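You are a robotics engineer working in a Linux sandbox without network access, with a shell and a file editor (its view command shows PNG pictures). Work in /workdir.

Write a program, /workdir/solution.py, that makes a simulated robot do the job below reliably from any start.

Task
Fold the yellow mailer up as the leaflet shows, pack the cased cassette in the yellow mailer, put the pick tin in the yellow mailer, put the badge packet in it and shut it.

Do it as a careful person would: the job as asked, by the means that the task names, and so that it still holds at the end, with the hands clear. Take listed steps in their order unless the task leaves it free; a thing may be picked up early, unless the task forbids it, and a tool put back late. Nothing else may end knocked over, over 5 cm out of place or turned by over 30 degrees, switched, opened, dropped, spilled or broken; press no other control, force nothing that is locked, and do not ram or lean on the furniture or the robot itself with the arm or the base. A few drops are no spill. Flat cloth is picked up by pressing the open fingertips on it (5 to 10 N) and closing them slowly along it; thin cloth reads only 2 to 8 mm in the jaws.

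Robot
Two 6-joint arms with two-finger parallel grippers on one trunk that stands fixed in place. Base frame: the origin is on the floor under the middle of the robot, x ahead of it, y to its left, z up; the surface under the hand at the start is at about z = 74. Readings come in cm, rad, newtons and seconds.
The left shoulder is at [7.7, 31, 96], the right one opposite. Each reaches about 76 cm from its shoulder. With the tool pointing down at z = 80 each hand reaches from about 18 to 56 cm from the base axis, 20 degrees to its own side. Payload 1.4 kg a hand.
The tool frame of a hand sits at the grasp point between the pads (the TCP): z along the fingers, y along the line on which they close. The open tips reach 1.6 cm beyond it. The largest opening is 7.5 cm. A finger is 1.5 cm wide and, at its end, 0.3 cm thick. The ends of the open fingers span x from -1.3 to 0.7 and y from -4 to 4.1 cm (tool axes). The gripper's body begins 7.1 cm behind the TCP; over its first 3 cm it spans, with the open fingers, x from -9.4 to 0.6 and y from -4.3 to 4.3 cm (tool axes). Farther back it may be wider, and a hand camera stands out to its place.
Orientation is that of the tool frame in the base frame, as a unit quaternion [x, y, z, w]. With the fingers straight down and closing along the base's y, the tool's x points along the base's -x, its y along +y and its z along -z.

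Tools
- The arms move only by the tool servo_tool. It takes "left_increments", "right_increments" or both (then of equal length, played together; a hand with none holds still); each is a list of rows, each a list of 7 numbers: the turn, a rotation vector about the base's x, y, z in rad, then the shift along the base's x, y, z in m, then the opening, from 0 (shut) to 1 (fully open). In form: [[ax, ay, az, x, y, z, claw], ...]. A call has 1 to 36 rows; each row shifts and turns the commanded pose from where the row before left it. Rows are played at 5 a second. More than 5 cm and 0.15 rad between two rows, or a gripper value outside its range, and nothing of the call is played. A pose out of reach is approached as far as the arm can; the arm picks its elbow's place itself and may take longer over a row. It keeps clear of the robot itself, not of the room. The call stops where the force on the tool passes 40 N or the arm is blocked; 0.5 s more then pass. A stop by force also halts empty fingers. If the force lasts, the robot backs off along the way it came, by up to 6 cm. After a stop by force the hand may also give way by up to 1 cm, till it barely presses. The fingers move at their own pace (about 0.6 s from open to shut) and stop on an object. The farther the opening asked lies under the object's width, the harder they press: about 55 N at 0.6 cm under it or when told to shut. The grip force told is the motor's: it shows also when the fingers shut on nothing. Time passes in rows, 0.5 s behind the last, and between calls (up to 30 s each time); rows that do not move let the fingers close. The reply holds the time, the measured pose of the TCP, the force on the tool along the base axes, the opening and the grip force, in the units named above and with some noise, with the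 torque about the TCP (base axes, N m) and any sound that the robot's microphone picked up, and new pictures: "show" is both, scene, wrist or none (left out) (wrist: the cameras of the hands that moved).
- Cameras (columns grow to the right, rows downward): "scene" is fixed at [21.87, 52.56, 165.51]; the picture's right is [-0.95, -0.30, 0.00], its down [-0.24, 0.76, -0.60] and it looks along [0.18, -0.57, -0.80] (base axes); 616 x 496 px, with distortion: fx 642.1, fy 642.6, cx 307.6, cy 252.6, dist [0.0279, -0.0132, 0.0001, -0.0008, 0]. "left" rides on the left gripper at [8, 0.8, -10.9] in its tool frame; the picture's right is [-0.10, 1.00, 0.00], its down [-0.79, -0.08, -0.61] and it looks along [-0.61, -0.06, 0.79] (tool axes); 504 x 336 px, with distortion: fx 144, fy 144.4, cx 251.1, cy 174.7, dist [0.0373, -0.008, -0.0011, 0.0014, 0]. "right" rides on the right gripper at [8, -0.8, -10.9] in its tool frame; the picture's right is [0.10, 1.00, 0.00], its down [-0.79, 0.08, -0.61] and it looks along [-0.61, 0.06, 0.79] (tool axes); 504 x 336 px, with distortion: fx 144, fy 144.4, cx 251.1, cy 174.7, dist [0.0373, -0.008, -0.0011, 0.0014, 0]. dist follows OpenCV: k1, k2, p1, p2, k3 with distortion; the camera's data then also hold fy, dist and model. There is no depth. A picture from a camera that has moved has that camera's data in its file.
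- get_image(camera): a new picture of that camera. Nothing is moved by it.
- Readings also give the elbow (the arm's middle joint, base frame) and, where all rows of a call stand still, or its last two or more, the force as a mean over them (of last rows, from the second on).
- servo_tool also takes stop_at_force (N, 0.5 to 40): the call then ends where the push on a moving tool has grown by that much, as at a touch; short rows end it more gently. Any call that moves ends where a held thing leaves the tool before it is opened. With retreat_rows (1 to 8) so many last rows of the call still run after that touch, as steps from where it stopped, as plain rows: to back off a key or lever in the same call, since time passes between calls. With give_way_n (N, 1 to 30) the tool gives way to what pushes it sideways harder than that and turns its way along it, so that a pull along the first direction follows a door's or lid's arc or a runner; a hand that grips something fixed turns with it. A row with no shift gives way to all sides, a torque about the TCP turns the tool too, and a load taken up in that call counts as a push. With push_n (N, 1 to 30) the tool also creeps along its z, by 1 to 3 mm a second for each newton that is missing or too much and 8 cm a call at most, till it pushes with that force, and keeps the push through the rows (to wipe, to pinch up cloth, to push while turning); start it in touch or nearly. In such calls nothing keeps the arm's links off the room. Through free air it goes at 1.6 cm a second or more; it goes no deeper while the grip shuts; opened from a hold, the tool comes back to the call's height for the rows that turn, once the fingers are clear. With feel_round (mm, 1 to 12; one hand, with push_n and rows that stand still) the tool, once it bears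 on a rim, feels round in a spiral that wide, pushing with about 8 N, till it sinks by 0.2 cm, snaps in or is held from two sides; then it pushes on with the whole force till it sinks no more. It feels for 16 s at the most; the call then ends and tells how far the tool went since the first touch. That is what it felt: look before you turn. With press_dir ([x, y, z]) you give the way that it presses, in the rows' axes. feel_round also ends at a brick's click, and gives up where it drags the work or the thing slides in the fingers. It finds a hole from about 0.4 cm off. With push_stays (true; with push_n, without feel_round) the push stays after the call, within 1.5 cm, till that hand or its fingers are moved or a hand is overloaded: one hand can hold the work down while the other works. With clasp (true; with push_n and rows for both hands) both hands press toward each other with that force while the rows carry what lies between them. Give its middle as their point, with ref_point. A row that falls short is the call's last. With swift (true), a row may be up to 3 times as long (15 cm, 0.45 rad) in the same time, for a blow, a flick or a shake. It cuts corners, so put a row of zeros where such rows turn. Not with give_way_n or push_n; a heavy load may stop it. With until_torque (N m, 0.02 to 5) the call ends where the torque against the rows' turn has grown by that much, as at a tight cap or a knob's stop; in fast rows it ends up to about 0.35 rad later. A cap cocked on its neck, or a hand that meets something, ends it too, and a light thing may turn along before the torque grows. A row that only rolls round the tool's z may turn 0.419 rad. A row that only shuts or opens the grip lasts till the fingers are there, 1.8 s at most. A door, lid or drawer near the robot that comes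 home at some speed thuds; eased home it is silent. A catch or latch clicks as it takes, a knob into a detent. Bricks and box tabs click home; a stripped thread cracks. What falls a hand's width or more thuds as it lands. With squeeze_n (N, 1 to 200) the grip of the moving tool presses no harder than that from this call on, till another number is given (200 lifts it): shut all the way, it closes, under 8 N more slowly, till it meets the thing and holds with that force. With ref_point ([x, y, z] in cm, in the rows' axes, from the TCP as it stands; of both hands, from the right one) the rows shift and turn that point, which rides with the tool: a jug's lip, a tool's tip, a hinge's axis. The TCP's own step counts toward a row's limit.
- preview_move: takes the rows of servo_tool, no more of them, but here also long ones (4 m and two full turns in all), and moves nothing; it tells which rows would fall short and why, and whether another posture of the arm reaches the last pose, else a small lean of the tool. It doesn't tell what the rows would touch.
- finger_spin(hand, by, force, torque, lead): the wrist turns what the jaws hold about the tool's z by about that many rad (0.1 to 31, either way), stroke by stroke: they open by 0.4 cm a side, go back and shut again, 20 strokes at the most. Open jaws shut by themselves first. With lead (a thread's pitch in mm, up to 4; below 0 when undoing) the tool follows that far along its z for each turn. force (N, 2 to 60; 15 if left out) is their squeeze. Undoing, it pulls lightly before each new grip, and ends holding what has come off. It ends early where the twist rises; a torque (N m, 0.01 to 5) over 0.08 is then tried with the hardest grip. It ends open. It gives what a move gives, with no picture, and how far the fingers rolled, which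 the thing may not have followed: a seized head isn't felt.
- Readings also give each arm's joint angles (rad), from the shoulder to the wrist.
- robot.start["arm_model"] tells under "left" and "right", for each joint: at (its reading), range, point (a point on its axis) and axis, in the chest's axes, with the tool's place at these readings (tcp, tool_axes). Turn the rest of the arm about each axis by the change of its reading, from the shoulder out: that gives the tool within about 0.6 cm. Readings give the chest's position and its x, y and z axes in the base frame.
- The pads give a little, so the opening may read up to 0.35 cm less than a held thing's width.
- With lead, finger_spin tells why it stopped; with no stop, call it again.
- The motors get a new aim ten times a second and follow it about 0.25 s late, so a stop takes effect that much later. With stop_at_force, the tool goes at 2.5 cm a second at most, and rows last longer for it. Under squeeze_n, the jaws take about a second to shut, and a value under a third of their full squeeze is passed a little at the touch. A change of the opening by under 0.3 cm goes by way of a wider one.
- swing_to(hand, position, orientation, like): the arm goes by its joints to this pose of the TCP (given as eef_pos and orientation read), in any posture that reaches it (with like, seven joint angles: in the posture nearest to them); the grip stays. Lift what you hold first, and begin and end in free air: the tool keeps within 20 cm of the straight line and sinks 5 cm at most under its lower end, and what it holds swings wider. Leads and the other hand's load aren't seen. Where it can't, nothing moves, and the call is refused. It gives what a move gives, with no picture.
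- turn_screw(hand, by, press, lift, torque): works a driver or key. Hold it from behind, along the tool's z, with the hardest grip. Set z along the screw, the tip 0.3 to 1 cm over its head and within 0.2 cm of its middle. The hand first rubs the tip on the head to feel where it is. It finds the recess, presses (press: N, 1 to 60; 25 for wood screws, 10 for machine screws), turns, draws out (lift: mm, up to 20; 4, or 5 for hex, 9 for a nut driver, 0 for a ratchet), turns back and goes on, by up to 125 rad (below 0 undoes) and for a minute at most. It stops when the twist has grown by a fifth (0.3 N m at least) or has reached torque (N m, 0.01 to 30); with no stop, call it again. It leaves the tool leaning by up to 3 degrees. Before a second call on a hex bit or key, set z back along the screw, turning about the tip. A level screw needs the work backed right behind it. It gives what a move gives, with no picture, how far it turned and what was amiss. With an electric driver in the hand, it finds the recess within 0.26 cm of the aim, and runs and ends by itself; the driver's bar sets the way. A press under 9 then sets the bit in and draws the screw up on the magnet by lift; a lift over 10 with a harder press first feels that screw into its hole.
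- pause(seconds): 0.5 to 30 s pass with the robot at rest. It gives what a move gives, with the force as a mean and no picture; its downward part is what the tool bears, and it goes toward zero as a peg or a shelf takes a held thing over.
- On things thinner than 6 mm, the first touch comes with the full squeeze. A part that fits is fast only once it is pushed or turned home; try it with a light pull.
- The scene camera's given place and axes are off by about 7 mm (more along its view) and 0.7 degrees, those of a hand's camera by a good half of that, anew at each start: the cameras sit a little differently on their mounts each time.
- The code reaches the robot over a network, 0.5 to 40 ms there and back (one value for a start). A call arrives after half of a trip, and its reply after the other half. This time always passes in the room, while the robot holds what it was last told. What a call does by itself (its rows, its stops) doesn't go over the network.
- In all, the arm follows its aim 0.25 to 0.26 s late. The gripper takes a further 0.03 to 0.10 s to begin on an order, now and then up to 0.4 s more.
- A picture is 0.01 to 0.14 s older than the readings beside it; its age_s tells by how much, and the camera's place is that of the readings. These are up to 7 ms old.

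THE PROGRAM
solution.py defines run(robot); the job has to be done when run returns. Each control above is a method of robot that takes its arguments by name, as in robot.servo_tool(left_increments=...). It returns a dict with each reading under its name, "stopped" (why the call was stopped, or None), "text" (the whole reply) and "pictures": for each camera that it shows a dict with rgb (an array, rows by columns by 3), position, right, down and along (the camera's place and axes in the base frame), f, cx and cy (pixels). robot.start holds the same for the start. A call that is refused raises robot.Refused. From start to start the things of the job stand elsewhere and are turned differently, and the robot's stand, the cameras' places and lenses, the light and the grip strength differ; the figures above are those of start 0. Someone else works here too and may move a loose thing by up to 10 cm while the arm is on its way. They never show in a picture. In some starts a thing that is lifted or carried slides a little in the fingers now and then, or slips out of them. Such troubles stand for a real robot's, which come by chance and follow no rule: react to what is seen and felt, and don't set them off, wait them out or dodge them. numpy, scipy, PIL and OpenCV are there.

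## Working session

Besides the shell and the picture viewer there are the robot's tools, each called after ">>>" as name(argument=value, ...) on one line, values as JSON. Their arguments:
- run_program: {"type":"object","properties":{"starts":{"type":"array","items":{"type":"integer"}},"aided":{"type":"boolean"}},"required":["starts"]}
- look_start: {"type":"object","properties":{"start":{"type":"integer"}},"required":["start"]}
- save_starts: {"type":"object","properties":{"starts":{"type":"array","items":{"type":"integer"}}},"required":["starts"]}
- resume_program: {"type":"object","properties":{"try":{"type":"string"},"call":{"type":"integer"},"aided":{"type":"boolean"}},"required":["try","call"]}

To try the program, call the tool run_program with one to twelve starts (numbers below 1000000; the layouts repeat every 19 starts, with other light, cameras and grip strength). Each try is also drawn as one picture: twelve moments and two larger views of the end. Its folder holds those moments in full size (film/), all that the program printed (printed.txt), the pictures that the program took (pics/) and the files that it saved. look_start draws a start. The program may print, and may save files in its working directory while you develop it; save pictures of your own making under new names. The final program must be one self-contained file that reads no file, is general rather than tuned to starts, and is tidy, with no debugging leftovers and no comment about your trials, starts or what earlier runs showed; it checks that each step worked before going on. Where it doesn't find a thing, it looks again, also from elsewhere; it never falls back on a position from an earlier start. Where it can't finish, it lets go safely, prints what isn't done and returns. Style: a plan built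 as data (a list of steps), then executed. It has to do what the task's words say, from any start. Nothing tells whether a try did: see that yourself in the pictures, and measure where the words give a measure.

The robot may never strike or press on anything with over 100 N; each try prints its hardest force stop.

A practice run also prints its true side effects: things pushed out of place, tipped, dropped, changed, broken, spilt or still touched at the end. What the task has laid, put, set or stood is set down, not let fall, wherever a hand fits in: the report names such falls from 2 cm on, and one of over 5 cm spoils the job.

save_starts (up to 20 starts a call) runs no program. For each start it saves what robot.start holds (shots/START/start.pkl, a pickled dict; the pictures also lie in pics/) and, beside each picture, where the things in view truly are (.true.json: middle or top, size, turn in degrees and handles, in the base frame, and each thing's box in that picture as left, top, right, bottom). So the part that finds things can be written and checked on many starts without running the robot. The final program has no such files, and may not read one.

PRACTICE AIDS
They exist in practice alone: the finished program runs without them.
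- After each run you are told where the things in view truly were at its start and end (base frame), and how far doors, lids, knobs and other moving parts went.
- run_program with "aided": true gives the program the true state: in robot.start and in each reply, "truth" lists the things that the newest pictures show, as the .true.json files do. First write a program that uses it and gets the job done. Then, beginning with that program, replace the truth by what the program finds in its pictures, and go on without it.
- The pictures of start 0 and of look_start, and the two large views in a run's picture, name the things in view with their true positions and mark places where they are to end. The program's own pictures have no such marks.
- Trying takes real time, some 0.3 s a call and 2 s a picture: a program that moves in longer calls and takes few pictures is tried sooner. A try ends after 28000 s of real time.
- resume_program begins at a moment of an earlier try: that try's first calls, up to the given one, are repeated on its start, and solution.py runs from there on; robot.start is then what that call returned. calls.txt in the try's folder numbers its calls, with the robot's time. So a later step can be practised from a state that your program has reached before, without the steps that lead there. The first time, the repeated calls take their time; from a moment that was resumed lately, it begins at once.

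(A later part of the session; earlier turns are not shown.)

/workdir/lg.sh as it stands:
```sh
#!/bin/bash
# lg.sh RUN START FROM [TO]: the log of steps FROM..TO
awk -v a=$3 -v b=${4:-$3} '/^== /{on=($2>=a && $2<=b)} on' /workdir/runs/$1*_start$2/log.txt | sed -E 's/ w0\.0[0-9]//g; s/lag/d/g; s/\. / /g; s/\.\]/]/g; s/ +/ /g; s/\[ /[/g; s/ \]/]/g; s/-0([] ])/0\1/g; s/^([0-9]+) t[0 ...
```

>>> run_program(starts=[61,66,68,69,71,73], aided=true)

```text
start 61: the program ran to its end; ended at 734 s after 552 calls; force stops 1, the hardest at 40 N; side effects: none; picture: runs/076_start61/film.png
truly, at the start (base frame, cm): yellow mailer middle [30.5, -8.9, 74.1], turned -103.0 degrees; cased cassette middle [52.4, -37.8, 77.4], turned 16.0 degrees; yellow mailer inside top [30.9, -9.0, 74.3], turned -103.0 degrees; pick tin middle [49.7, 8.4, 74.8], turned 4.0 degrees; badge packet middle [28.0, 20.5, 74.8], turned -3.0 degrees; yellow mailer left wall top middle [34.4, 7.7, 74.1], turned to 0.0 degrees (shut 90.0, open 0.0); yellow mailer left outer wall middle [33.5, 3.8, 74.1], turned to -0.0 degrees (shut 90.0, open 0.0); yellow mailer right back ear middle [37.0, -22.4, 74.1], turned to 0.0 degrees (shut 90.0, open 0.0); yellow mailer left inner wall middle [35.3, 11.5, 74.1], turned to 0.0 degrees (shut 90.0, open 0.0); yellow mailer right outer wall middle [27.5, -21.5, 74.1], turned to -0.0 degrees (shut 90.0, open 0.0); yellow mailer right wall top middle [26.6, -25.4, 74.1], turned to 0.0 degrees (shut 90.0, open 0.0); yellow mailer left front ear middle [24.0, 4.6, 74.1], turned to -0.0 degrees (shut 90.0, open 0.0); yellow mailer right inner wall middle [25.7, -29.2, 74.1], turned to 0.0 degrees (shut 90.0, open 0.0); yellow mailer left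 back ear middle [42.3, 0.3, 74.1], turned to 0.0 degrees (shut 90.0, open 0.0); yellow mailer back wall middle [39.8, -11.1, 74.1], turned to -0.0 degrees (shut 90.0, open 0.0); yellow mailer right lid wing middle [46.4, -23.8, 74.1], turned to 0.0 degrees (shut 90.0, open 0.0)
truly, at the end (base frame, cm): yellow mailer middle [46.5, -2.3, 74.1], turned -40.0 degrees; cased cassette middle [49.2, 0.5, 77.7], turned 147.0 degrees; pick tin middle [49.0, -5.8, 75.1], turned 53.0 degrees; badge packet middle [43.0, -2.3, 75.1], turned 50.0 degrees; yellow mailer left lid wing middle [41.3, 7.7, 87.0], turned to 38.0 degrees (shut 90.0, open 0.0); yellow mailer left wall top middle [39.6, 3.5, 81.4], turned to 94.0 degrees (shut 90.0, open 0.0); yellow mailer left outer wall middle [39.3, 3.7, 77.8], turned to 89.6 degrees (shut 90.0, open 0.0); yellow mailer left inner wall middle [39.9, 3.3, 77.8], turned to 85.5 degrees (shut 90.0, open 0.0); yellow mailer lid middle [50.3, 2.3, 87.1], turned to 10.4 degrees (shut 90.0, open 0.0); yellow mailer tuck flap middle [48.3, -0.1, 94.9], turned to 45.5 degrees (shut 90.0, open 0.0); purple plug middle [28.4, 31.1, 74.6], turned 0.0 degrees; yellow mailer front wall middle [42.5, -7.0, 77.8], turned to 86.1 degrees (shut 90.0, open 0.0); blue plug middle [25.4, 32.7, 74.6], turned 0.0 degrees; yellow mailer back wall middle [50.5, 2.5, 77.8], turned to 85.0 degrees (shut 90.0, open 0.0); yellow mailer right front ear middle [51.1, -10.8, 77.8], turned to 89.5 degrees (shut 90.0, open 0.0); yellow mailer right wall top middle [53.4, -8.1, 81.5], turned to 88.4 degrees (shut 90.0, open 0.0)
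truly, parts that move: yellow mailer left wall top turns from 90 (shut) to 0 (open) degrees: 0 at the start, -0.2 to 99.1 on the way, 94 at the end; yellow mailer left outer wall turns from 90 (shut) to 0 (open) degrees: -0 at the start, -0.3 to 90.4 on the way, 89.6 at the end; yellow mailer right back ear turns from 90 (shut) to 0 (open) degrees: 0 at the start, -0.1 to 172 on the way, 89.5 at the end; yellow mailer left inner wall turns from 90 (shut) to 0 (open) degrees: 0 at the start, -0.1 to 120 on the way, 85.5 at the end; yellow mailer right outer wall turns from 90 (shut) to 0 (open) degrees: -0 at the start, -0.2 to 90.4 on the way, 89.6 at the end; yellow mailer right wall top turns from 90 (shut) to 0 (open) degrees: 0 at the start, -0.1 to 90.9 on the way, 88.4 at the end; yellow mailer left front ear turns from 90 (shut) to 0 (open) degrees: -0 at the start, -22.5 to 164.1 on the way, 89.5 at the end; yellow mailer right inner wall turns from 90 (shut) to 0 (open) degrees: 0 at the start, 0 to 119.8 on the way, 91 at the end
Trouble (stand the front wall up): the arms stopped in row 9 (right hand): the force on the tool passed its limit at 40 N (the readings are from after the stop); the commanded pose is now the measured one.
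Not yet done: stand the front wall up.
Not yet done: fold the lid's wings in.
Not yet done: fold the lid's wings in.
Trouble (fold the lid's wings in): the work is out of the left hand's reach.
Not yet done: fold the lid's wings in.
Trouble (fold the lid's wings in): the work is out of the left hand's reach.
Not yet done: fold the lid's wings in.
FAILED at 20 fold the lid's wings in t 734.0

start 66: the program ran to its end; ended at 655 s after 480 calls; force stops 0; side effects: none; picture: runs/076_start66/film.png
truly, at the start (base frame, cm): yellow mailer middle [39.5, -17.7, 74.1], turned -100.0 degrees; cased cassette middle [36.0, -46.9, 77.4], turned 4.0 degrees; yellow mailer inside top [39.9, -17.8, 74.3], turned -100.0 degrees; pick tin middle [51.8, 9.9, 74.8], turned 173.0 degrees; badge packet middle [41.9, 17.4, 74.8], turned 154.0 degrees; yellow mailer left front ear middle [32.1, -4.6, 74.1], turned to -0.0 degrees (shut 90.0, open 0.0); yellow mailer front wall middle [30.1, -16.1, 74.1], turned to -0.0 degrees (shut 90.0, open 0.0); yellow mailer right front ear middle [28.2, -27.6, 74.1], turned to -0.0 degrees (shut 90.0, open 0.0); yellow mailer left wall top middle [42.3, -0.9, 74.1], turned to 0.0 degrees (shut 90.0, open 0.0); yellow mailer right outer wall middle [37.3, -30.5, 74.1], turned to -0.0 degrees (shut 90.0, open 0.0); yellow mailer left inner wall middle [43.0, 2.9, 74.1], turned to 0.0 degrees (shut 90.0, open 0.0); yellow mailer left outer wall middle [41.6, -4.9, 74.1], turned to -0.0 degrees (shut 90.0, open 0.0); yellow mailer right wall top middle [36.6, -34.4, 74.1], turned to 0.0 degrees (shut 90.0, open 0.0); yellow mailer back wall middle [48.9, -19.3, 74.1], turned to -0.0 degrees (shut 90.0, open 0.0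); yellow mailer right inner wall middle [36.0, -38.3, 74.1], turned to 0.0 degrees (shut 90.0, open 0.0); yellow mailer right back ear middle [46.8, -30.7, 74.1], turned to 0.0 degrees (shut 90.0, open 0.0)
truly, at the end (base frame, cm): yellow mailer left wall top middle [40.7, 7.6, 81.5], turned to 85.3 degrees (shut 90.0, open 0.0); yellow mailer left front ear middle [37.2, 7.5, 77.8], turned to 89.5 degrees (shut 90.0, open 0.0); yellow mailer left outer wall middle [40.7, 8.0, 77.8], turned to 89.6 degrees (shut 90.0, open 0.0); yellow mailer left inner wall middle [40.7, 7.2, 77.9], turned to 94.1 degrees (shut 90.0, open 0.0); yellow mailer left lid wing middle [41.7, 6.9, 78.6], turned to 89.2 degrees (shut 90.0, open 0.0); yellow mailer right wall top middle [41.3, -10.4, 81.5], turned to 87.3 degrees (shut 90.0, open 0.0); yellow mailer left back ear middle [44.3, 7.7, 77.9], turned to 89.5 degrees (shut 90.0, open 0.0); yellow mailer right front ear middle [37.8, -10.5, 77.8], turned to 89.5 degrees (shut 90.0, open 0.0); yellow mailer right outer wall middle [41.3, -10.7, 77.8], turned to 89.6 degrees (shut 90.0, open 0.0); yellow mailer right inner wall middle [41.3, -10.0, 77.9], turned to 92.1 degrees (shut 90.0, open 0.0); yellow mailer right lid wing middle [42.2, -9.6, 78.6], turned to 89.2 degrees (shut 90.0, open 0.0); purple plug middle [38.4, 31.1, 74.6], turned 0.0 degrees; blue plug middle [35.4, 32.7, 74.6], turned 0.0 degrees; yellow mailer lid middle [41.9, -1.4, 81.3], turned to 96.8 degrees (shut 90.0, open 0.0); yellow mailer tuck flap middle [35.8, -1.6, 77.9], turned to 82.0 degrees (shut 90.0, open 0.0); yellow mailer front wall middle [34.8, -1.6, 77.8], turned to 86.1 degrees (shut 90.0, open 0.0)
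truly, parts that move: yellow mailer left front ear turns from 90 (shut) to 0 (open) degrees: -0 at the start, -24.2 to 164 on the way, 89.5 at the end; yellow mailer front wall turns from 90 (shut) to 0 (open) degrees: -0 at the start, -0 to 145.4 on the way, 86.1 at the end; yellow mailer right front ear turns from 90 (shut) to 0 (open) degrees: -0 at the start, -24.2 to 163.3 on the way, 89.5 at the end; yellow mailer left wall top turns from 90 (shut) to 0 (open) degrees: 0 at the start, -0.3 to 99.2 on the way, 85.3 at the end; yellow mailer right outer wall turns from 90 (shut) to 0 (open) degrees: -0 at the start, -0.1 to 90.4 on the way, 89.6 at the end; yellow mailer left inner wall turns from 90 (shut) to 0 (open) degrees: 0 at the start, -0.1 to 119.8 on the way, 94.1 at the end; yellow mailer left outer wall turns from 90 (shut) to 0 (open) degrees: -0 at the start, -0.3 to 90.4 on the way, 89.6 at the end; yellow mailer right wall top turns from 90 (shut) to 0 (open) degrees: 0 at the start, -0.4 to 90.4 on the way, 87.3 at the end
ALL DONE t 655.4

start 68: the program ran to its end; ended at 672 s after 517 calls; force stops 1, the hardest at 40 N; side effects: none; picture: runs/076_start68/film.png
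truly, at the start (base frame, cm): yellow mailer middle [36.1, -6.6, 74.1], turned -104.0 degrees; cased cassette middle [48.9, -35.2, 77.4], turned -15.0 degrees; yellow mailer inside top [36.5, -6.6, 74.3], turned -104.0 degrees; pick tin middle [42.4, 25.5, 74.8], turned -108.0 degrees; badge packet middle [32.8, 20.9, 74.8], turned 57.0 degrees; yellow mailer left front ear middle [29.7, 7.0, 74.1], turned to -0.0 degrees (shut 90.0, open 0.0); yellow mailer front wall middle [26.8, -4.3, 74.1], turned to -0.0 degrees (shut 90.0, open 0.0); yellow mailer right front ear middle [24.2, -15.7, 74.1], turned to -0.0 degrees (shut 90.0, open 0.0); yellow mailer right outer wall middle [33.0, -19.2, 74.1], turned to -0.0 degrees (shut 90.0, open 0.0); yellow mailer left wall top middle [40.1, 10.0, 74.1], turned to 0.0 degrees (shut 90.0, open 0.0); yellow mailer left outer wall middle [39.1, 6.1, 74.1], turned to -0.0 degrees (shut 90.0, open 0.0); yellow mailer left inner wall middle [41.0, 13.8, 74.1], turned to 0.0 degrees (shut 90.0, open 0.0); yellow mailer right wall top middle [32.1, -23.1, 74.1], turned to 0.0 degrees (shut 90.0, open 0.0); yellow mailer back wall middle [45.4, -8.8, 74.1], turned to -0.0 degrees (shut 90.0, open 0.0); yellow mailer right back ear middle [42.5, -20.1, 74.1], turned to 0.0 degrees (shut 90.0, open 0.0); yellow mailer right inner wall middle [31.2, -26.9, 74.1], turned to 0.0 degrees (shut 90.0, open 0.0)
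truly, at the end (base frame, cm): yellow mailer middle [42.5, 0.5, 74.1], turned -92.0 degrees; cased cassette middle [42.3, 0.5, 75.1], turned 89.0 degrees; yellow mailer inside top [42.9, 0.5, 74.3], turned -92.0 degrees; pick tin middle [41.2, -2.2, 76.8], turned 179.0 degrees; badge packet middle [41.3, 4.2, 76.8], turned -2.0 degrees; yellow mailer left lid wing middle [43.1, 8.8, 84.3], turned to 88.0 degrees (shut 90.0, open 0.0); yellow mailer left wall top middle [42.7, 9.5, 81.5], turned to 82.5 degrees (shut 90.0, open 0.0); yellow mailer right lid wing middle [43.5, -10.0, 85.0], turned to 36.0 degrees (shut 90.0, open 0.0); yellow mailer left front ear middle [39.2, 9.6, 77.9], turned to 89.5 degrees (shut 90.0, open 0.0); yellow mailer tuck flap middle [38.2, 0.6, 90.9], turned to 45.3 degrees (shut 90.0, open 0.0); yellow mailer left outer wall middle [42.7, 9.8, 77.8], turned to 89.6 degrees (shut 90.0, open 0.0); yellow mailer left inner wall middle [42.7, 9.1, 77.9], turned to 96.9 degrees (shut 90.0, open 0.0); yellow mailer right inner wall middle [41.9, -20.4, 74.2], turned to 0.1 degrees (shut 90.0, open 0.0); yellow mailer right wall top middle [42.0, -16.5, 74.2], turned to -0.1 degrees (shut 90.0, open 0.0); yellow mailer right front ear middle [38.7, -8.4, 77.9], turned to 90.5 degrees (shut 90.0, open 0.0); yellow mailer lid middle [45.0, 0.4, 86.0], turned to 39.1 degrees (shut 90.0, open 0.0)
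truly, parts that move: yellow mailer left front ear turns from 90 (shut) to 0 (open) degrees: -0 at the start, -22.2 to 164.3 on the way, 89.5 at the end; yellow mailer front wall turns from 90 (shut) to 0 (open) degrees: -0 at the start, -0 to 144.6 on the way, 85.6 at the end; yellow mailer right front ear turns from 90 (shut) to 0 (open) degrees: -0 at the start, -22.2 to 165 on the way, 90.5 at the end; yellow mailer right outer wall turns from 90 (shut) to 0 (open) degrees: -0 at the start, -0 to 7.8 on the way, 0.1 at the end; yellow mailer left wall top turns from 90 (shut) to 0 (open) degrees: 0 at the start, -0.2 to 92.9 on the way, 82.5 at the end; yellow mailer left outer wall turns from 90 (shut) to 0 (open) degrees: -0 at the start, -0.1 to 90.4 on the way, 89.6 at the end; yellow mailer left inner wall turns from 90 (shut) to 0 (open) degrees: 0 at the start, -0.1 to 117.7 on the way, 96.9 at the end; yellow mailer right wall top turns from 90 (shut) to 0 (open) degrees: 0 at the start, -0.1 to 0.4 on the way, -0.1 at the end
Not yet done: crease the back wall.
Not yet done: crease the back wall.
Trouble (roll the right wall in): the arms stopped in row 8 (right hand): the force on the tool passed its limit at 40 N (the readings are from after the stop); the commanded pose is now the measured one.
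Trouble (crease the tuck flap): the right hand cannot reach [49. -6. 98.].
Not yet done: crease the tuck flap.
Trouble (crease the tuck flap): the right hand cannot reach [49. -5. 98.].
Not yet done: crease the tuck flap.
Not yet done: fold the lid's wings in.
Trouble (fold the lid's wings in): the left hand cannot reach [35. 10. 84.].
Not yet done: fold the lid's wings in.
Trouble (fold the lid's wings in): the left hand cannot reach [35. 10. 84.].
Not yet done: fold the lid's wings in.
Trouble (fold the lid's wings in): the left hand cannot reach [35. 10. 84.].
Not yet done: fold the lid's wings in.
FAILED at 20 fold the lid's wings in t 672.2

start 69: the program ran to its end; ended at 649 s after 481 calls; force stops 0; side effects: none; picture: runs/076_start69/film.png
truly, at the start (base frame, cm): yellow mailer middle [34.1, -0.6, 74.1], turned -107.0 degrees; cased cassette middle [41.4, -32.4, 77.4], turned -41.0 degrees; yellow mailer inside top [34.5, -0.8, 74.3], turned -107.0 degrees; pick tin middle [59.6, 20.8, 74.8], turned 5.0 degrees; badge packet middle [48.0, 32.3, 74.8], turned 97.0 degrees; yellow mailer right outer wall middle [30.2, -13.1, 74.1], turned to -0.0 degrees (shut 90.0, open 0.0); yellow mailer right wall top middle [29.1, -16.9, 74.1], turned to 0.0 degrees (shut 90.0, open 0.0); yellow mailer right inner wall middle [27.9, -20.6, 74.1], turned to 0.0 degrees (shut 90.0, open 0.0); yellow mailer right back ear middle [39.6, -14.6, 74.1], turned to 0.0 degrees (shut 90.0, open 0.0); red plug middle [24.4, 52.1, 74.6], turned 0.0 degrees; yellow plug middle [27.4, 51.8, 74.6], turned 0.0 degrees; yellow mailer right front ear middle [21.7, -9.0, 74.1], turned to -0.0 degrees (shut 90.0, open 0.0); blue plug middle [30.4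, 47.7, 74.6], turned 0.0 degrees; purple plug middle [33.4, 46.1, 74.6], turned 0.0 degrees; yellow mailer back wall middle [43.2, -3.5, 74.1], turned to -0.0 degrees (shut 90.0, open 0.0); yellow mailer front wall middle [25.0, 2.2, 74.1], turned to -0.0 degrees (shut 90.0, open 0.0)
truly, at the end (base frame, cm): yellow mailer left wall top middle [41.4, 8.7, 81.5], turned to 86.9 degrees (shut 90.0, open 0.0); yellow mailer left front ear middle [37.9, 8.8, 77.9], turned to 89.5 degrees (shut 90.0, open 0.0); yellow mailer left outer wall middle [41.4, 9.0, 77.8], turned to 89.6 degrees (shut 90.0, open 0.0); yellow mailer left inner wall middle [41.4, 8.3, 77.9], turned to 92.5 degrees (shut 90.0, open 0.0); yellow mailer left lid wing middle [42.3, 7.9, 78.6], turned to 89.2 degrees (shut 90.0, open 0.0); yellow mailer right wall top middle [40.6, -9.3, 81.5], turned to 88.3 degrees (shut 90.0, open 0.0); yellow mailer right front ear middle [37.1, -9.2, 77.9], turned to 89.5 degrees (shut 90.0, open 0.0); yellow mailer right outer wall middle [40.6, -9.7, 77.8], turned to 89.6 degrees (shut 90.0, open 0.0); yellow mailer right inner wall middle [40.6, -8.9, 77.9], turned to 91.1 degrees (shut 90.0, open 0.0); yellow mailer right lid wing middle [41.5, -8.6, 78.6], turned to 89.2 degrees (shut 90.0, open 0.0); yellow mailer lid middle [41.8, -0.3, 81.3], turned to 96.3 degrees (shut 90.0, open 0.0); yellow mailer tuck flap middle [35.8, -0.1, 77.9], turned to 82.6 degrees (shut 90.0, open 0.0); yellow mailer front wall middle [34.9, 0.0, 77.8], turned to 85.7 degrees (shut 90.0, open 0.0); purple plug middle [33.4, 46.1, 74.6], turned 0.0 degrees; blue plug middle [30.4, 47.7, 74.6], turned 0.0 degrees; yellow plug middle [27.4, 51.8, 74.6], turned 0.0 degrees
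truly, parts that move: yellow mailer right outer wall turns from 90 (shut) to 0 (open) degrees: -0 at the start, -0.2 to 90.4 on the way, 89.6 at the end; yellow mailer right wall top turns from 90 (shut) to 0 (open) degrees: 0 at the start, -0.1 to 90.9 on the way, 88.3 at the end; yellow mailer right inner wall turns from 90 (shut) to 0 (open) degrees: 0 at the start, -0.1 to 111.6 on the way, 91.1 at the end; yellow mailer right back ear turns from 90 (shut) to 0 (open) degrees: 0 at the start, 0 to 172 on the way, 89.5 at the end; yellow mailer right front ear turns from 90 (shut) to 0 (open) degrees: -0 at the start, -21.8 to 164.1 on the way, 89.5 at the end; yellow mailer back wall turns from 90 (shut) to 0 (open) degrees: -0 at the start, -0 to 92.2 on the way, 84.9 at the end; yellow mailer front wall turns from 90 (shut) to 0 (open) degrees: -0 at the start, -0 to 144.6 on the way, 85.7 at the end; yellow mailer left outer wall turns from 90 (shut) to 0 (open) degrees: -0 at the start, -0.1 to 90.4 on the way, 89.6 at the end
Not yet done: crease the back wall.
ALL DONE t 649.3

start 71: the program ran to its end; ended at 587 s after 457 calls; force stops 1, the hardest at 40 N; side effects: none; picture: runs/076_start71/film.png
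truly, at the start (base frame, cm): yellow mailer middle [44.2, -7.7, 74.1], turned -109.0 degrees; cased cassette middle [47.1, -42.4, 77.4], turned -21.0 degrees; yellow mailer inside top [44.6, -7.8, 74.3], turned -109.0 degrees; badge packet middle [51.2, 26.2, 74.8], turned 70.0 degrees; yellow mailer right front ear middle [31.5, -15.7, 74.1], turned to -0.0 degrees (shut 90.0, open 0.0); yellow mailer right wall top middle [38.7, -23.8, 74.1], turned to 0.0 degrees (shut 90.0, open 0.0); yellow mailer right outer wall middle [40.0, -20.0, 74.1], turned to -0.0 degrees (shut 90.0, open 0.0); yellow mailer right inner wall middle [37.4, -27.5, 74.1], turned to 0.0 degrees (shut 90.0, open 0.0); red plug middle [34.4, 42.1, 74.6], turned 0.0 degrees; yellow mailer right back ear middle [49.3, -21.8, 74.1], turned to 0.0 degrees (shut 90.0, open 0.0); yellow plug middle [37.4, 41.8, 74.6], turned 0.0 degrees; yellow mailer front wall middle [35.2, -4.6, 74.1], turned to -0.0 degrees (shut 90.0, open 0.0); blue plug middle [40.4, 37.7, 74.6], turned 0.0 degrees; purple plug middle [43.4, 36.1, 74.6], turned 0.0 degrees; yellow mailer back wall middle [53.3, -10.8, 74.1], turned to -0.0 degrees (shut 90.0, open 0.0); yellow mailer right lid wing middle [58.6, -24.2, 74.1], turned to 0.0 degrees (shut 90.0, open 0.0)
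truly, at the end (base frame, cm): yellow mailer middle [39.2, -3.2, 74.1], turned -92.0 degrees; cased cassette middle [42.5, -3.5, 77.7], turned 90.0 degrees; yellow mailer inside top [39.6, -3.2, 74.3], turned -92.0 degrees; pick tin middle [71.6, 14.8, 74.8], turned 50.0 degrees; badge packet middle [36.4, 30.0, 74.8], turned 20.0 degrees; yellow mailer right lid wing middle [46.1, -14.4, 87.1], turned to 0.0 degrees (shut 90.0, open 0.0); yellow mailer right wall top middle [38.8, -12.2, 81.5], turned to 88.2 degrees (shut 90.0, open 0.0); yellow mailer left wall top middle [39.5, 5.8, 81.5], turned to 87.7 degrees (shut 90.0, open 0.0); yellow mailer left lid wing middle [47.0, 7.4, 87.1], turned to -0.7 degrees (shut 90.0, open 0.0); yellow mailer right front ear middle [35.3, -12.1, 77.9], turned to 89.5 degrees (shut 90.0, open 0.0); yellow mailer right outer wall middle [38.8, -12.5, 77.8], turned to 89.6 degrees (shut 90.0, open 0.0); yellow mailer left front ear middle [36.0, 6.0, 77.9], turned to 89.5 degrees (shut 90.0, open 0.0); yellow mailer right inner wall middle [38.8, -11.8, 77.9], turned to 91.2 degrees (shut 90.0, open 0.0); yellow mailer left outer wall middle [39.6, 6.2, 77.8], turned to 89.6 degrees (shut 90.0, open 0.0); yellow mailer left inner wall middle [39.5, 5.4, 77.9], turned to 91.8 degrees (shut 90.0, open 0.0); yellow mailer right back ear middle [42.4, -12.4, 77.9], turned to 89.5 degrees (shut 90.0, open 0.0)
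truly, parts that move: yellow mailer right front ear turns from 90 (shut) to 0 (open) degrees: -0 at the start, -24.5 to 164.1 on the way, 89.5 at the end; yellow mailer right wall top turns from 90 (shut) to 0 (open) degrees: 0 at the start, 0 to 91.1 on the way, 88.2 at the end; yellow mailer right outer wall turns from 90 (shut) to 0 (open) degrees: -0 at the start, -0.1 to 90.5 on the way, 89.6 at the end; yellow mailer right inner wall turns from 90 (shut) to 0 (open) degrees: 0 at the start, -0.1 to 120.4 on the way, 91.2 at the end; yellow mailer right back ear turns from 90 (shut) to 0 (open) degrees: 0 at the start, 0 to 172 on the way, 89.5 at the end; yellow mailer front wall turns from 90 (shut) to 0 (open) degrees: -0 at the start, -0 to 145.5 on the way, 85.6 at the end; yellow mailer back wall turns from 90 (shut) to 0 (open) degrees: -0 at the start, -0 to 92.3 on the way, 84 at the end; yellow mailer right lid wing turns from 90 (shut) to 0 (open) degrees: 0 at the start, 0 to 0.1 on the way, 0 at the end
Trouble (make room for folding): the left fingers read 0.0 cm.
Not yet done: make room for folding.
Trouble (make room for folding): there is no way to move the pick tin.
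Not yet done: square the blank up.
Trouble (fold the left back ear): the arms stopped in row 7 (left hand): the force on the tool passed its limit at 40 N (the readings are from after the stop); the commanded pose is now the measured one.
Not yet done: fold the left back ear.
Trouble (pack the pick tin): there is no way to move the pick tin.
Not yet done: pack the pick tin.
Trouble (pack the pick tin): there is no way to move the pick tin.
Not yet done: pack the pick tin.
Trouble (pack the pick tin): there is no way to move the pick tin.
Not yet done: pack the pick tin.
Trouble (pack the pick tin): there is no way to move the pick tin.
Not yet done: pack the pick tin.
Trouble (pack the pick tin): there is no way to move the pick tin.
Not yet done: pack the pick tin.
Trouble (pack the pick tin): there is no way to move the pick tin.
Not yet done: pack the pick tin.
FAILED at 17 pack the pick tin t 586.4

start 73: the program ran to its end; ended at 531 s after 415 calls; force stops 0; side effects: none; picture: runs/076_start73/film.png
truly, at the start (base frame, cm): yellow mailer middle [46.2, -18.3, 74.1], turned -103.0 degrees; cased cassette middle [41.1, -48.4, 77.4], turned 2.0 degrees; yellow mailer inside top [46.6, -18.4, 74.3], turned -103.0 degrees; pick tin middle [46.8, 17.3, 74.8], turned 143.0 degrees; badge packet middle [38.8, 5.0, 74.8], turned 20.0 degrees; yellow mailer right front ear middle [34.5, -27.6, 74.1], turned to -0.0 degrees (shut 90.0, open 0.0); yellow mailer left front ear middle [39.7, -4.9, 74.1], turned to -0.0 degrees (shut 90.0, open 0.0); yellow mailer front wall middle [37.0, -16.2, 74.1], turned to -0.0 degrees (shut 90.0, open 0.0); yellow mailer right outer wall middle [43.3, -31.0, 74.1], turned to -0.0 degrees (shut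 90.0, open 0.0); yellow mailer right wall top middle [42.5, -34.9, 74.1], turned to 0.0 degrees (shut 90.0, open 0.0); yellow mailer right inner wall middle [41.6, -38.7, 74.1], turned to 0.0 degrees (shut 90.0, open 0.0); yellow mailer left wall top middle [50.0, -1.7, 74.1], turned to 0.0 degrees (shut 90.0, open 0.0); yellow mailer left outer wall middle [49.1, -5.6, 74.1], turned to -0.0 degrees (shut 90.0, open 0.0); yellow mailer left inner wall middle [50.9, 2.1, 74.1], turned to 0.0 degrees (shut 90.0, open 0.0); yellow mailer right back ear middle [52.8, -31.7, 74.1], turned to 0.0 degrees (shut 90.0, open 0.0); yellow mailer back wall middle [55.6, -20.4, 74.1], turned to -0.0 degrees (shut 90.0, open 0.0)
truly, at the end (base frame, cm): yellow mailer middle [35.0, -6.5, 74.2], turned -87.0 degrees; cased cassette middle [41.1, -48.4, 77.4], turned 2.0 degrees; yellow mailer inside top [35.4, -6.5, 74.3], turned -87.0 degrees; pick tin middle [59.0, 20.9, 74.8], turned -80.0 degrees; badge packet middle [36.5, 26.9, 74.8], turned 40.0 degrees; yellow mailer left inner wall middle [34.5, 6.1, 83.5], turned to 32.9 degrees (shut 90.0, open 0.0); yellow mailer left wall top middle [34.4, 7.7, 80.0], turned to 35.1 degrees (shut 90.0, open 0.0); yellow mailer left outer wall middle [34.5, 5.3, 76.9], turned to 48.6 degrees (shut 90.0, open 0.0); yellow mailer right inner wall middle [36.0, -27.4, 74.2], turned to 0.3 degrees (shut 90.0, open 0.0); yellow mailer right front ear middle [31.7, -15.6, 78.0], turned to 90.3 degrees (shut 90.0, open 0.0); yellow mailer right wall top middle [35.8, -23.5, 74.2], turned to -0.2 degrees (shut 90.0, open 0.0); yellow mailer left front ear middle [30.9, 2.3, 78.0], turned to 89.4 degrees (shut 90.0, open 0.0); yellow mailer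 left back ear middle [41.1, 3.0, 78.5], turned to 86.0 degrees (shut 90.0, open 0.0); yellow mailer right outer wall middle [35.6, -19.5, 74.2], turned to 0.0 degrees (shut 90.0, open 0.0); yellow mailer right back ear middle [41.9, -15.2, 78.5], turned to 89.2 degrees (shut 90.0, open 0.0); yellow mailer left lid wing middle [49.6, 5.1, 83.4], turned to 0.5 degrees (shut 90.0, open 0.0)
truly, parts that move: yellow mailer right front ear turns from 90 (shut) to 0 (open) degrees: -0 at the start, -24.7 to 164.6 on the way, 90.3 at the end; yellow mailer left front ear turns from 90 (shut) to 0 (open) degrees: -0 at the start, -24.7 to 164.2 on the way, 89.4 at the end; yellow mailer front wall turns from 90 (shut) to 0 (open) degrees: -0 at the start, -0 to 145.5 on the way, 82.2 at the end; yellow mailer right outer wall turns from 90 (shut) to 0 (open) degrees: -0 at the start, -0.1 to 8.3 on the way, 0 at the end; yellow mailer right wall top turns from 90 (shut) to 0 (open) degrees: 0 at the start, -0.3 to 0.7 on the way, -0.2 at the end; yellow mailer right inner wall turns from 90 (shut) to 0 (open) degrees: 0 at the start, -0.1 to 0.4 on the way, 0.3 at the end; yellow mailer left wall top turns from 90 (shut) to 0 (open) degrees: 0 at the start, -0.4 to 66 on the way, 35.1 at the end; yellow mailer left outer wall turns from 90 (shut) to 0 (open) degrees: -0 at the start, -0.7 to 90.3 on the way, 48.6 at the end
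Not yet done: square the blank up.
Not yet done: raise the back wall halfway.
Trouble (roll the left wall in): the mailer does not look as expected.
Not yet done: roll the left wall in.
Trouble (roll the left wall in): the left fingers read 0.2 cm.
Not yet done: roll the left wall in.
Trouble (roll the left wall in): the left fingers read 0.2 cm.
Not yet done: roll the left wall in.
Trouble (roll the left wall in): the arms fell short with the left hand.
Not yet done: roll the left wall in.
FAILED at 13 roll the left wall in t 530.5
```

View /workdir/runs/076_start66/film.png

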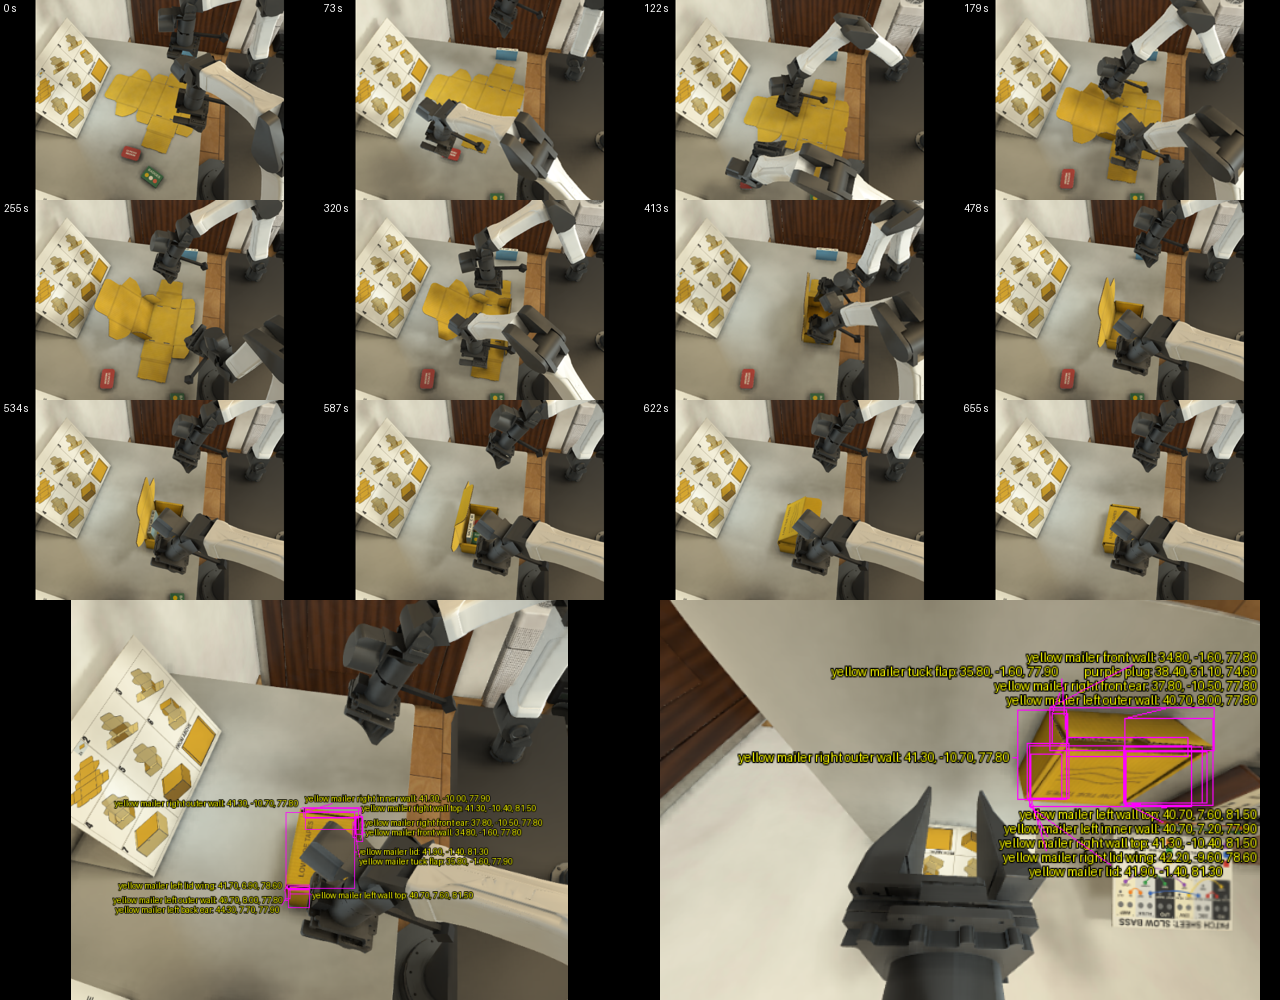

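```bash
cd /workdir; for s in 61 66; do echo "--- $s"; ./lg.sh 076 $s 20 | head -21 | cut -c1-230 | sed -E 's/ (cassette|tin|packet)\[[^]]*\]//g'; done
```

```text
--- 61
== 20 fold the lid's wings in call 466 t 631
467 1802 R[17 5.9 17.5] d[-0.7 0.6 0.3] F[-1 -2 -1] w5.01 L[-16.1 6.5 18] d[-0.1 0 -0.1] F[0 0 0] w5.01
 LOOK41 pics..166 ok 0.85/885 0.4s M[41.4 -1.4 73.9 -90.3] err[-1.1 0.7 -0.3] 
471 1804 R[13.6 6.8 14.2] d[-0.9 0.5 0.1] F[-1 -8 0] w5.01 L[-12.7 7.3 14.3] d[0.1 0 0.1] F[-1 -2 -1] w5.01
472 1805 R[13.4 6 14.2] d[-0.7 0.7 0.2] F[0 -1 0] w0.18 L[-12.5 7 14.5] d[-0.1 -0.3 0] F[0 -3 0] w0.22 | rlw=7 llw=11 M[42.7 -1.9 74.2 -93 0]
473 1809 R[9 3.1 14.7] d[-1 -0.2 0.2] F[6 1 0] w0.22 L[-6.9 2.1 15.1] d[-1 0.7 -0.3] F[-5 -8 -1] w0.22 | rlw=102 llw=81 M[42.6 -4.6 74.3 -83 1]
 LOOK42 pics..169 ok 0.73/844 0.7s M[41.7 -3.5 74.1 -82.7] err[-0.9 1.1 0.3] rlw=103(102) llw=81(81)
477 1813 R[8.7 -0.3 12.9] d[-0.7 -0.4 -1.5] F[2 1 5] w0.19 L[-6.8 -1.3 12.4] d[-1.1 0.6 -1.2] F[0 -5 6] w0.22 | lwt=92 liw=88 lid=28 tuck=42 M[44.3 -6.9 75.3 -76 7] packet[
478 1815>1793 R[9.1 -4.7 11.4] d[-0.8 0.5 0.6] F[-1 2 -3] w2.51 | rlw=84
479 1815>1794 R[16 -5.1 12.8] d[-0.8 0.8 0.8] F[-1 -2 -1] w2.51
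480 1795>1018 R[19.8 -11 16.8] d[-0.7 0.7 0.5] F[0 -2 -1] w4.01
481 1816 R[3.2 -1.5 21.9] d[-0.6 0.6 0.3] F[5 -8 -4] M[44.7 -6.8 75.4 -75 7]
482 1817 R[3.1 -1.3 20.1] d[-0.6 -0.6 -2] F[-1 3 9] | tuck=50 M[44.7 -6.3 75.1 -74 5]
483 1818>1793 L[-7.9 -4.1 11.8] d[-0.2 0 0.2] F[3 1 -2] w2.54 | lid=25 llw=74 tuck=57 M[43.2 -6.5 74.2 -78 0]
484 1818>1794 L[-14.9 -4.3 13.5] d[-0.3 0 0.1] F[1 1 -2] w2.54
485 1795>1018 L[-22.5 -5.1 16.4] d[-0.1 0.1 0.1] F[-2 -4 -2] w4.02 | tuck=61
486 1819 R[3.4 -6.9 10.7] d[-0.8 0.5 -0.1] F[1 0 2] | rlw=58 lid=20 llw=48 tuck=87
487 1820 R[3.3 -7 19] d[-0.7 0.6 0.6] F[2 -3 -3] | lid=14 tuck=47
488 1821>1018 R[19.7 -11 16.8] d[-0.6 0.6 0.4] F[-1 6 2] w3.96 L[-22.5 -5.1 16.4] d[-0.1 0.1 0.1] F[0 -2 0] w4.02
 LOOK43 pics..172 ok 0.78/895 0.8s M[42.4 -5.8 73.9 -77.8] err[-0.9 0.7 0.2] lid=13(14) tuck=49(47) rlw=54(58) llw=46(48)
# Not yet done: fold the lid's wings in.
--- 66
== 20 fold the lid's wings in call 431 t 587
432 1802 R[16 6.2 18.1] d[0.2 0.1 -0.2] F[1 -4 -1] w4.99 L[-16 6.3 18.1] d[-0.2 0 -0.2] F[1 -1 0] w4.95
 LOOK39 pics..150 ok 0.89/769 0.6s M[41.7 -1 73.9 -89.6] err[-0.3 0.2 0.4] 
436 1804 R[12.7 7 14.7] d[0 0.1 -0.2] F[0 2 0] w4.99 L[-12.5 7.1 14.8] d[-0.1 0 -0.4] F[0 2 1] w4.95
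437 1805 R[12.5 6.7 14.7] d[0.1 -0.1 -0.2] F[0 2 1] w0.20 L[-12.6 6.6 14.8] d[0 0 -0.3] F[1 -1 2] w0.19 | rlw=8 llw=8
438 1809 R[7.9 2.8 15.1] d[0.1 0 -0.3] F[4 -5 -2] w0.23 L[-8 2.7 15.1] d[0.1 0 -0.3] F[-3 0 4] w0.19 | rlw=91 llw=92 tuck=39
 LOOK40 pics..153 ok 0.79/767 0.7s M[41.7 -0.9 74 -90.2] err[-0.3 0.2 -0.2] rlw=91(91) llw=93(92)
442 1813 R[8.1 -0.6 11.5] d[-0.1 -0.2 -0.2] F[0 1 0] w0.21 L[-7.8 -0.7 11.7] d[-0.1 -0.1 -0.4] F[-1 0 3] w0.19 | lid=35
443 1815>1793 R[8 -4.1 12] d[0.1 -0.1 0] F[2 3 0] w2.48 | rlw=86
444 1815>1794 R[15.5 -4.4 13.2] d[-0.3 0.1 0.4] F[-1 0 -4] w2.48
445 1795>1018 R[23.1 -7.6 17] d[0.1 -0.1 -0.1] F[-2 2 1] w3.99
446 1816 R[2.8 -0.6 22.7] d[-0.3 -0.3 -0.4] F[7 -10 -5]
447 1817 R[2.6 -1.7 19.1] d[-0.1 -0.3 -0.8] F[-3 6 6]
448 1818>1793 L[-8.2 -4 12] d[0 -0.2 0] F[3 3 -5] w2.50 | llw=87 tuck=43
449 1818>1794 L[-15.3 -4.3 13.5] d[0.1 0 0.1] F[3 1 -4] w2.50
450 1795>1018 L[-18.8 -7.9 17.2] d[0 0.1 -0.2] F[0 -2 -1] w3.97
451 1819 R[2.5 -6.3 11.1] d[0 -0.2 -0.7] F[0 0 2] | lid=68 tuck=61
452 1820 R[2.6 -6.5 18.9] d[-0.1 -0.1 0.5] F[0 -1 -1] | lid=47 tuck=43
453 1821>1018 R[23.3 -7.6 17.1] d[-0.1 -0.2 -0.2] F[-2 2 1] w4.06 L[-18.8 -7.9 17.2] d[0 0 -0.2] F[0 -2 -1] w3.97
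 LOOK41 pics..156 ok 0.84/869 0.8s M[42.2 -0.9 73.7 -91.1] err[-0.2 0.3 -0.1] lid=46(47) tuck=41(43) rlw=90(88) llw=90(88)
```

```bash
cd /workdir; ls; wc -l dev/*.py; ls -d runs/* 2>/dev/null | tail -8; cat lg.sh
```

```text
__pycache__
cal.pkl
cal0.py
cal1.py
cal2.pkl
cal2.py
cal3.py
cal4.py
d1.txt
d2.txt
dev
dr.sh
dry.py
ds.py
ed.py
fit0.py
kp.py
last.sh
lg.sh
mk.sh
mont.py
o1.txt
o2.txt
off.py
pics
reach.py
rl.py
runs
shots
solution.py
start0
t1.py
t10.py
t11.py
t12.py
t13.py
t14.py
t2.py
t20.py
t21.py
t22.py
t23.py
t24.py
t25.py
t26.py
t27.py
t3.py
t4.py
t5.py
t6.py
t7.py
t8.py
t9.py
tmpl.py
util.py
v
v.png
vt.py
   180 dev/a_kin.py
   118 dev/b_move.py
    52 dev/c_model.py
   325 dev/d_sight.py
   160 dev/e_items.py
   183 dev/f_job.py
   346 dev/g_items.py
   504 dev/h_fold.py
    92 dev/i_plan.py
    30 dev/x0.py
    21 dev/x1.py
    47 dev/x10.py
    74 dev/x11.py
    25 dev/x12.py
   109 dev/x13.py
   107 dev/x14.py
   112 dev/x15.py
   204 dev/x16.py
   210 dev/x17.py
   213 dev/x17_ok.py
    22 dev/x2.py
    21 dev/x3.py
    23 dev/x4.py
    47 dev/x5.py
    38 dev/x6.py
    26 dev/x7.py
    20 dev/x8.py
    40 dev/x9.py
     1 dev/x_cal.py
   111 dev/x_common.py
   136 dev/x_dev.py
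     1 dev/x_state.py
  3598 total
runs/075_start50
runs/075_start52
runs/076_start61
runs/076_start66
runs/076_start68
runs/076_start69
runs/076_start71
runs/076_start73
#!/bin/bash
# lg.sh RUN START FROM [TO]: the log of steps FROM..TO
awk -v a=$3 -v b=${4:-$3} '/^== /{on=($2>=a && $2<=b)} on' /workdir/runs/$1*_start$2/log.txt | sed -E 's/ w0\.0[0-9]//g; s/lag/d/g; s/\. / /g; s/\.\]/]/g; s/ +/ /g; s/\[ /[/g; s/ \]/]/g; s/-0([] ])/0\1/g; s/^([0-9]+) t[0-9]+ [a-z_]+:/\1 /; s/>[a-z_]+:/>/'
```

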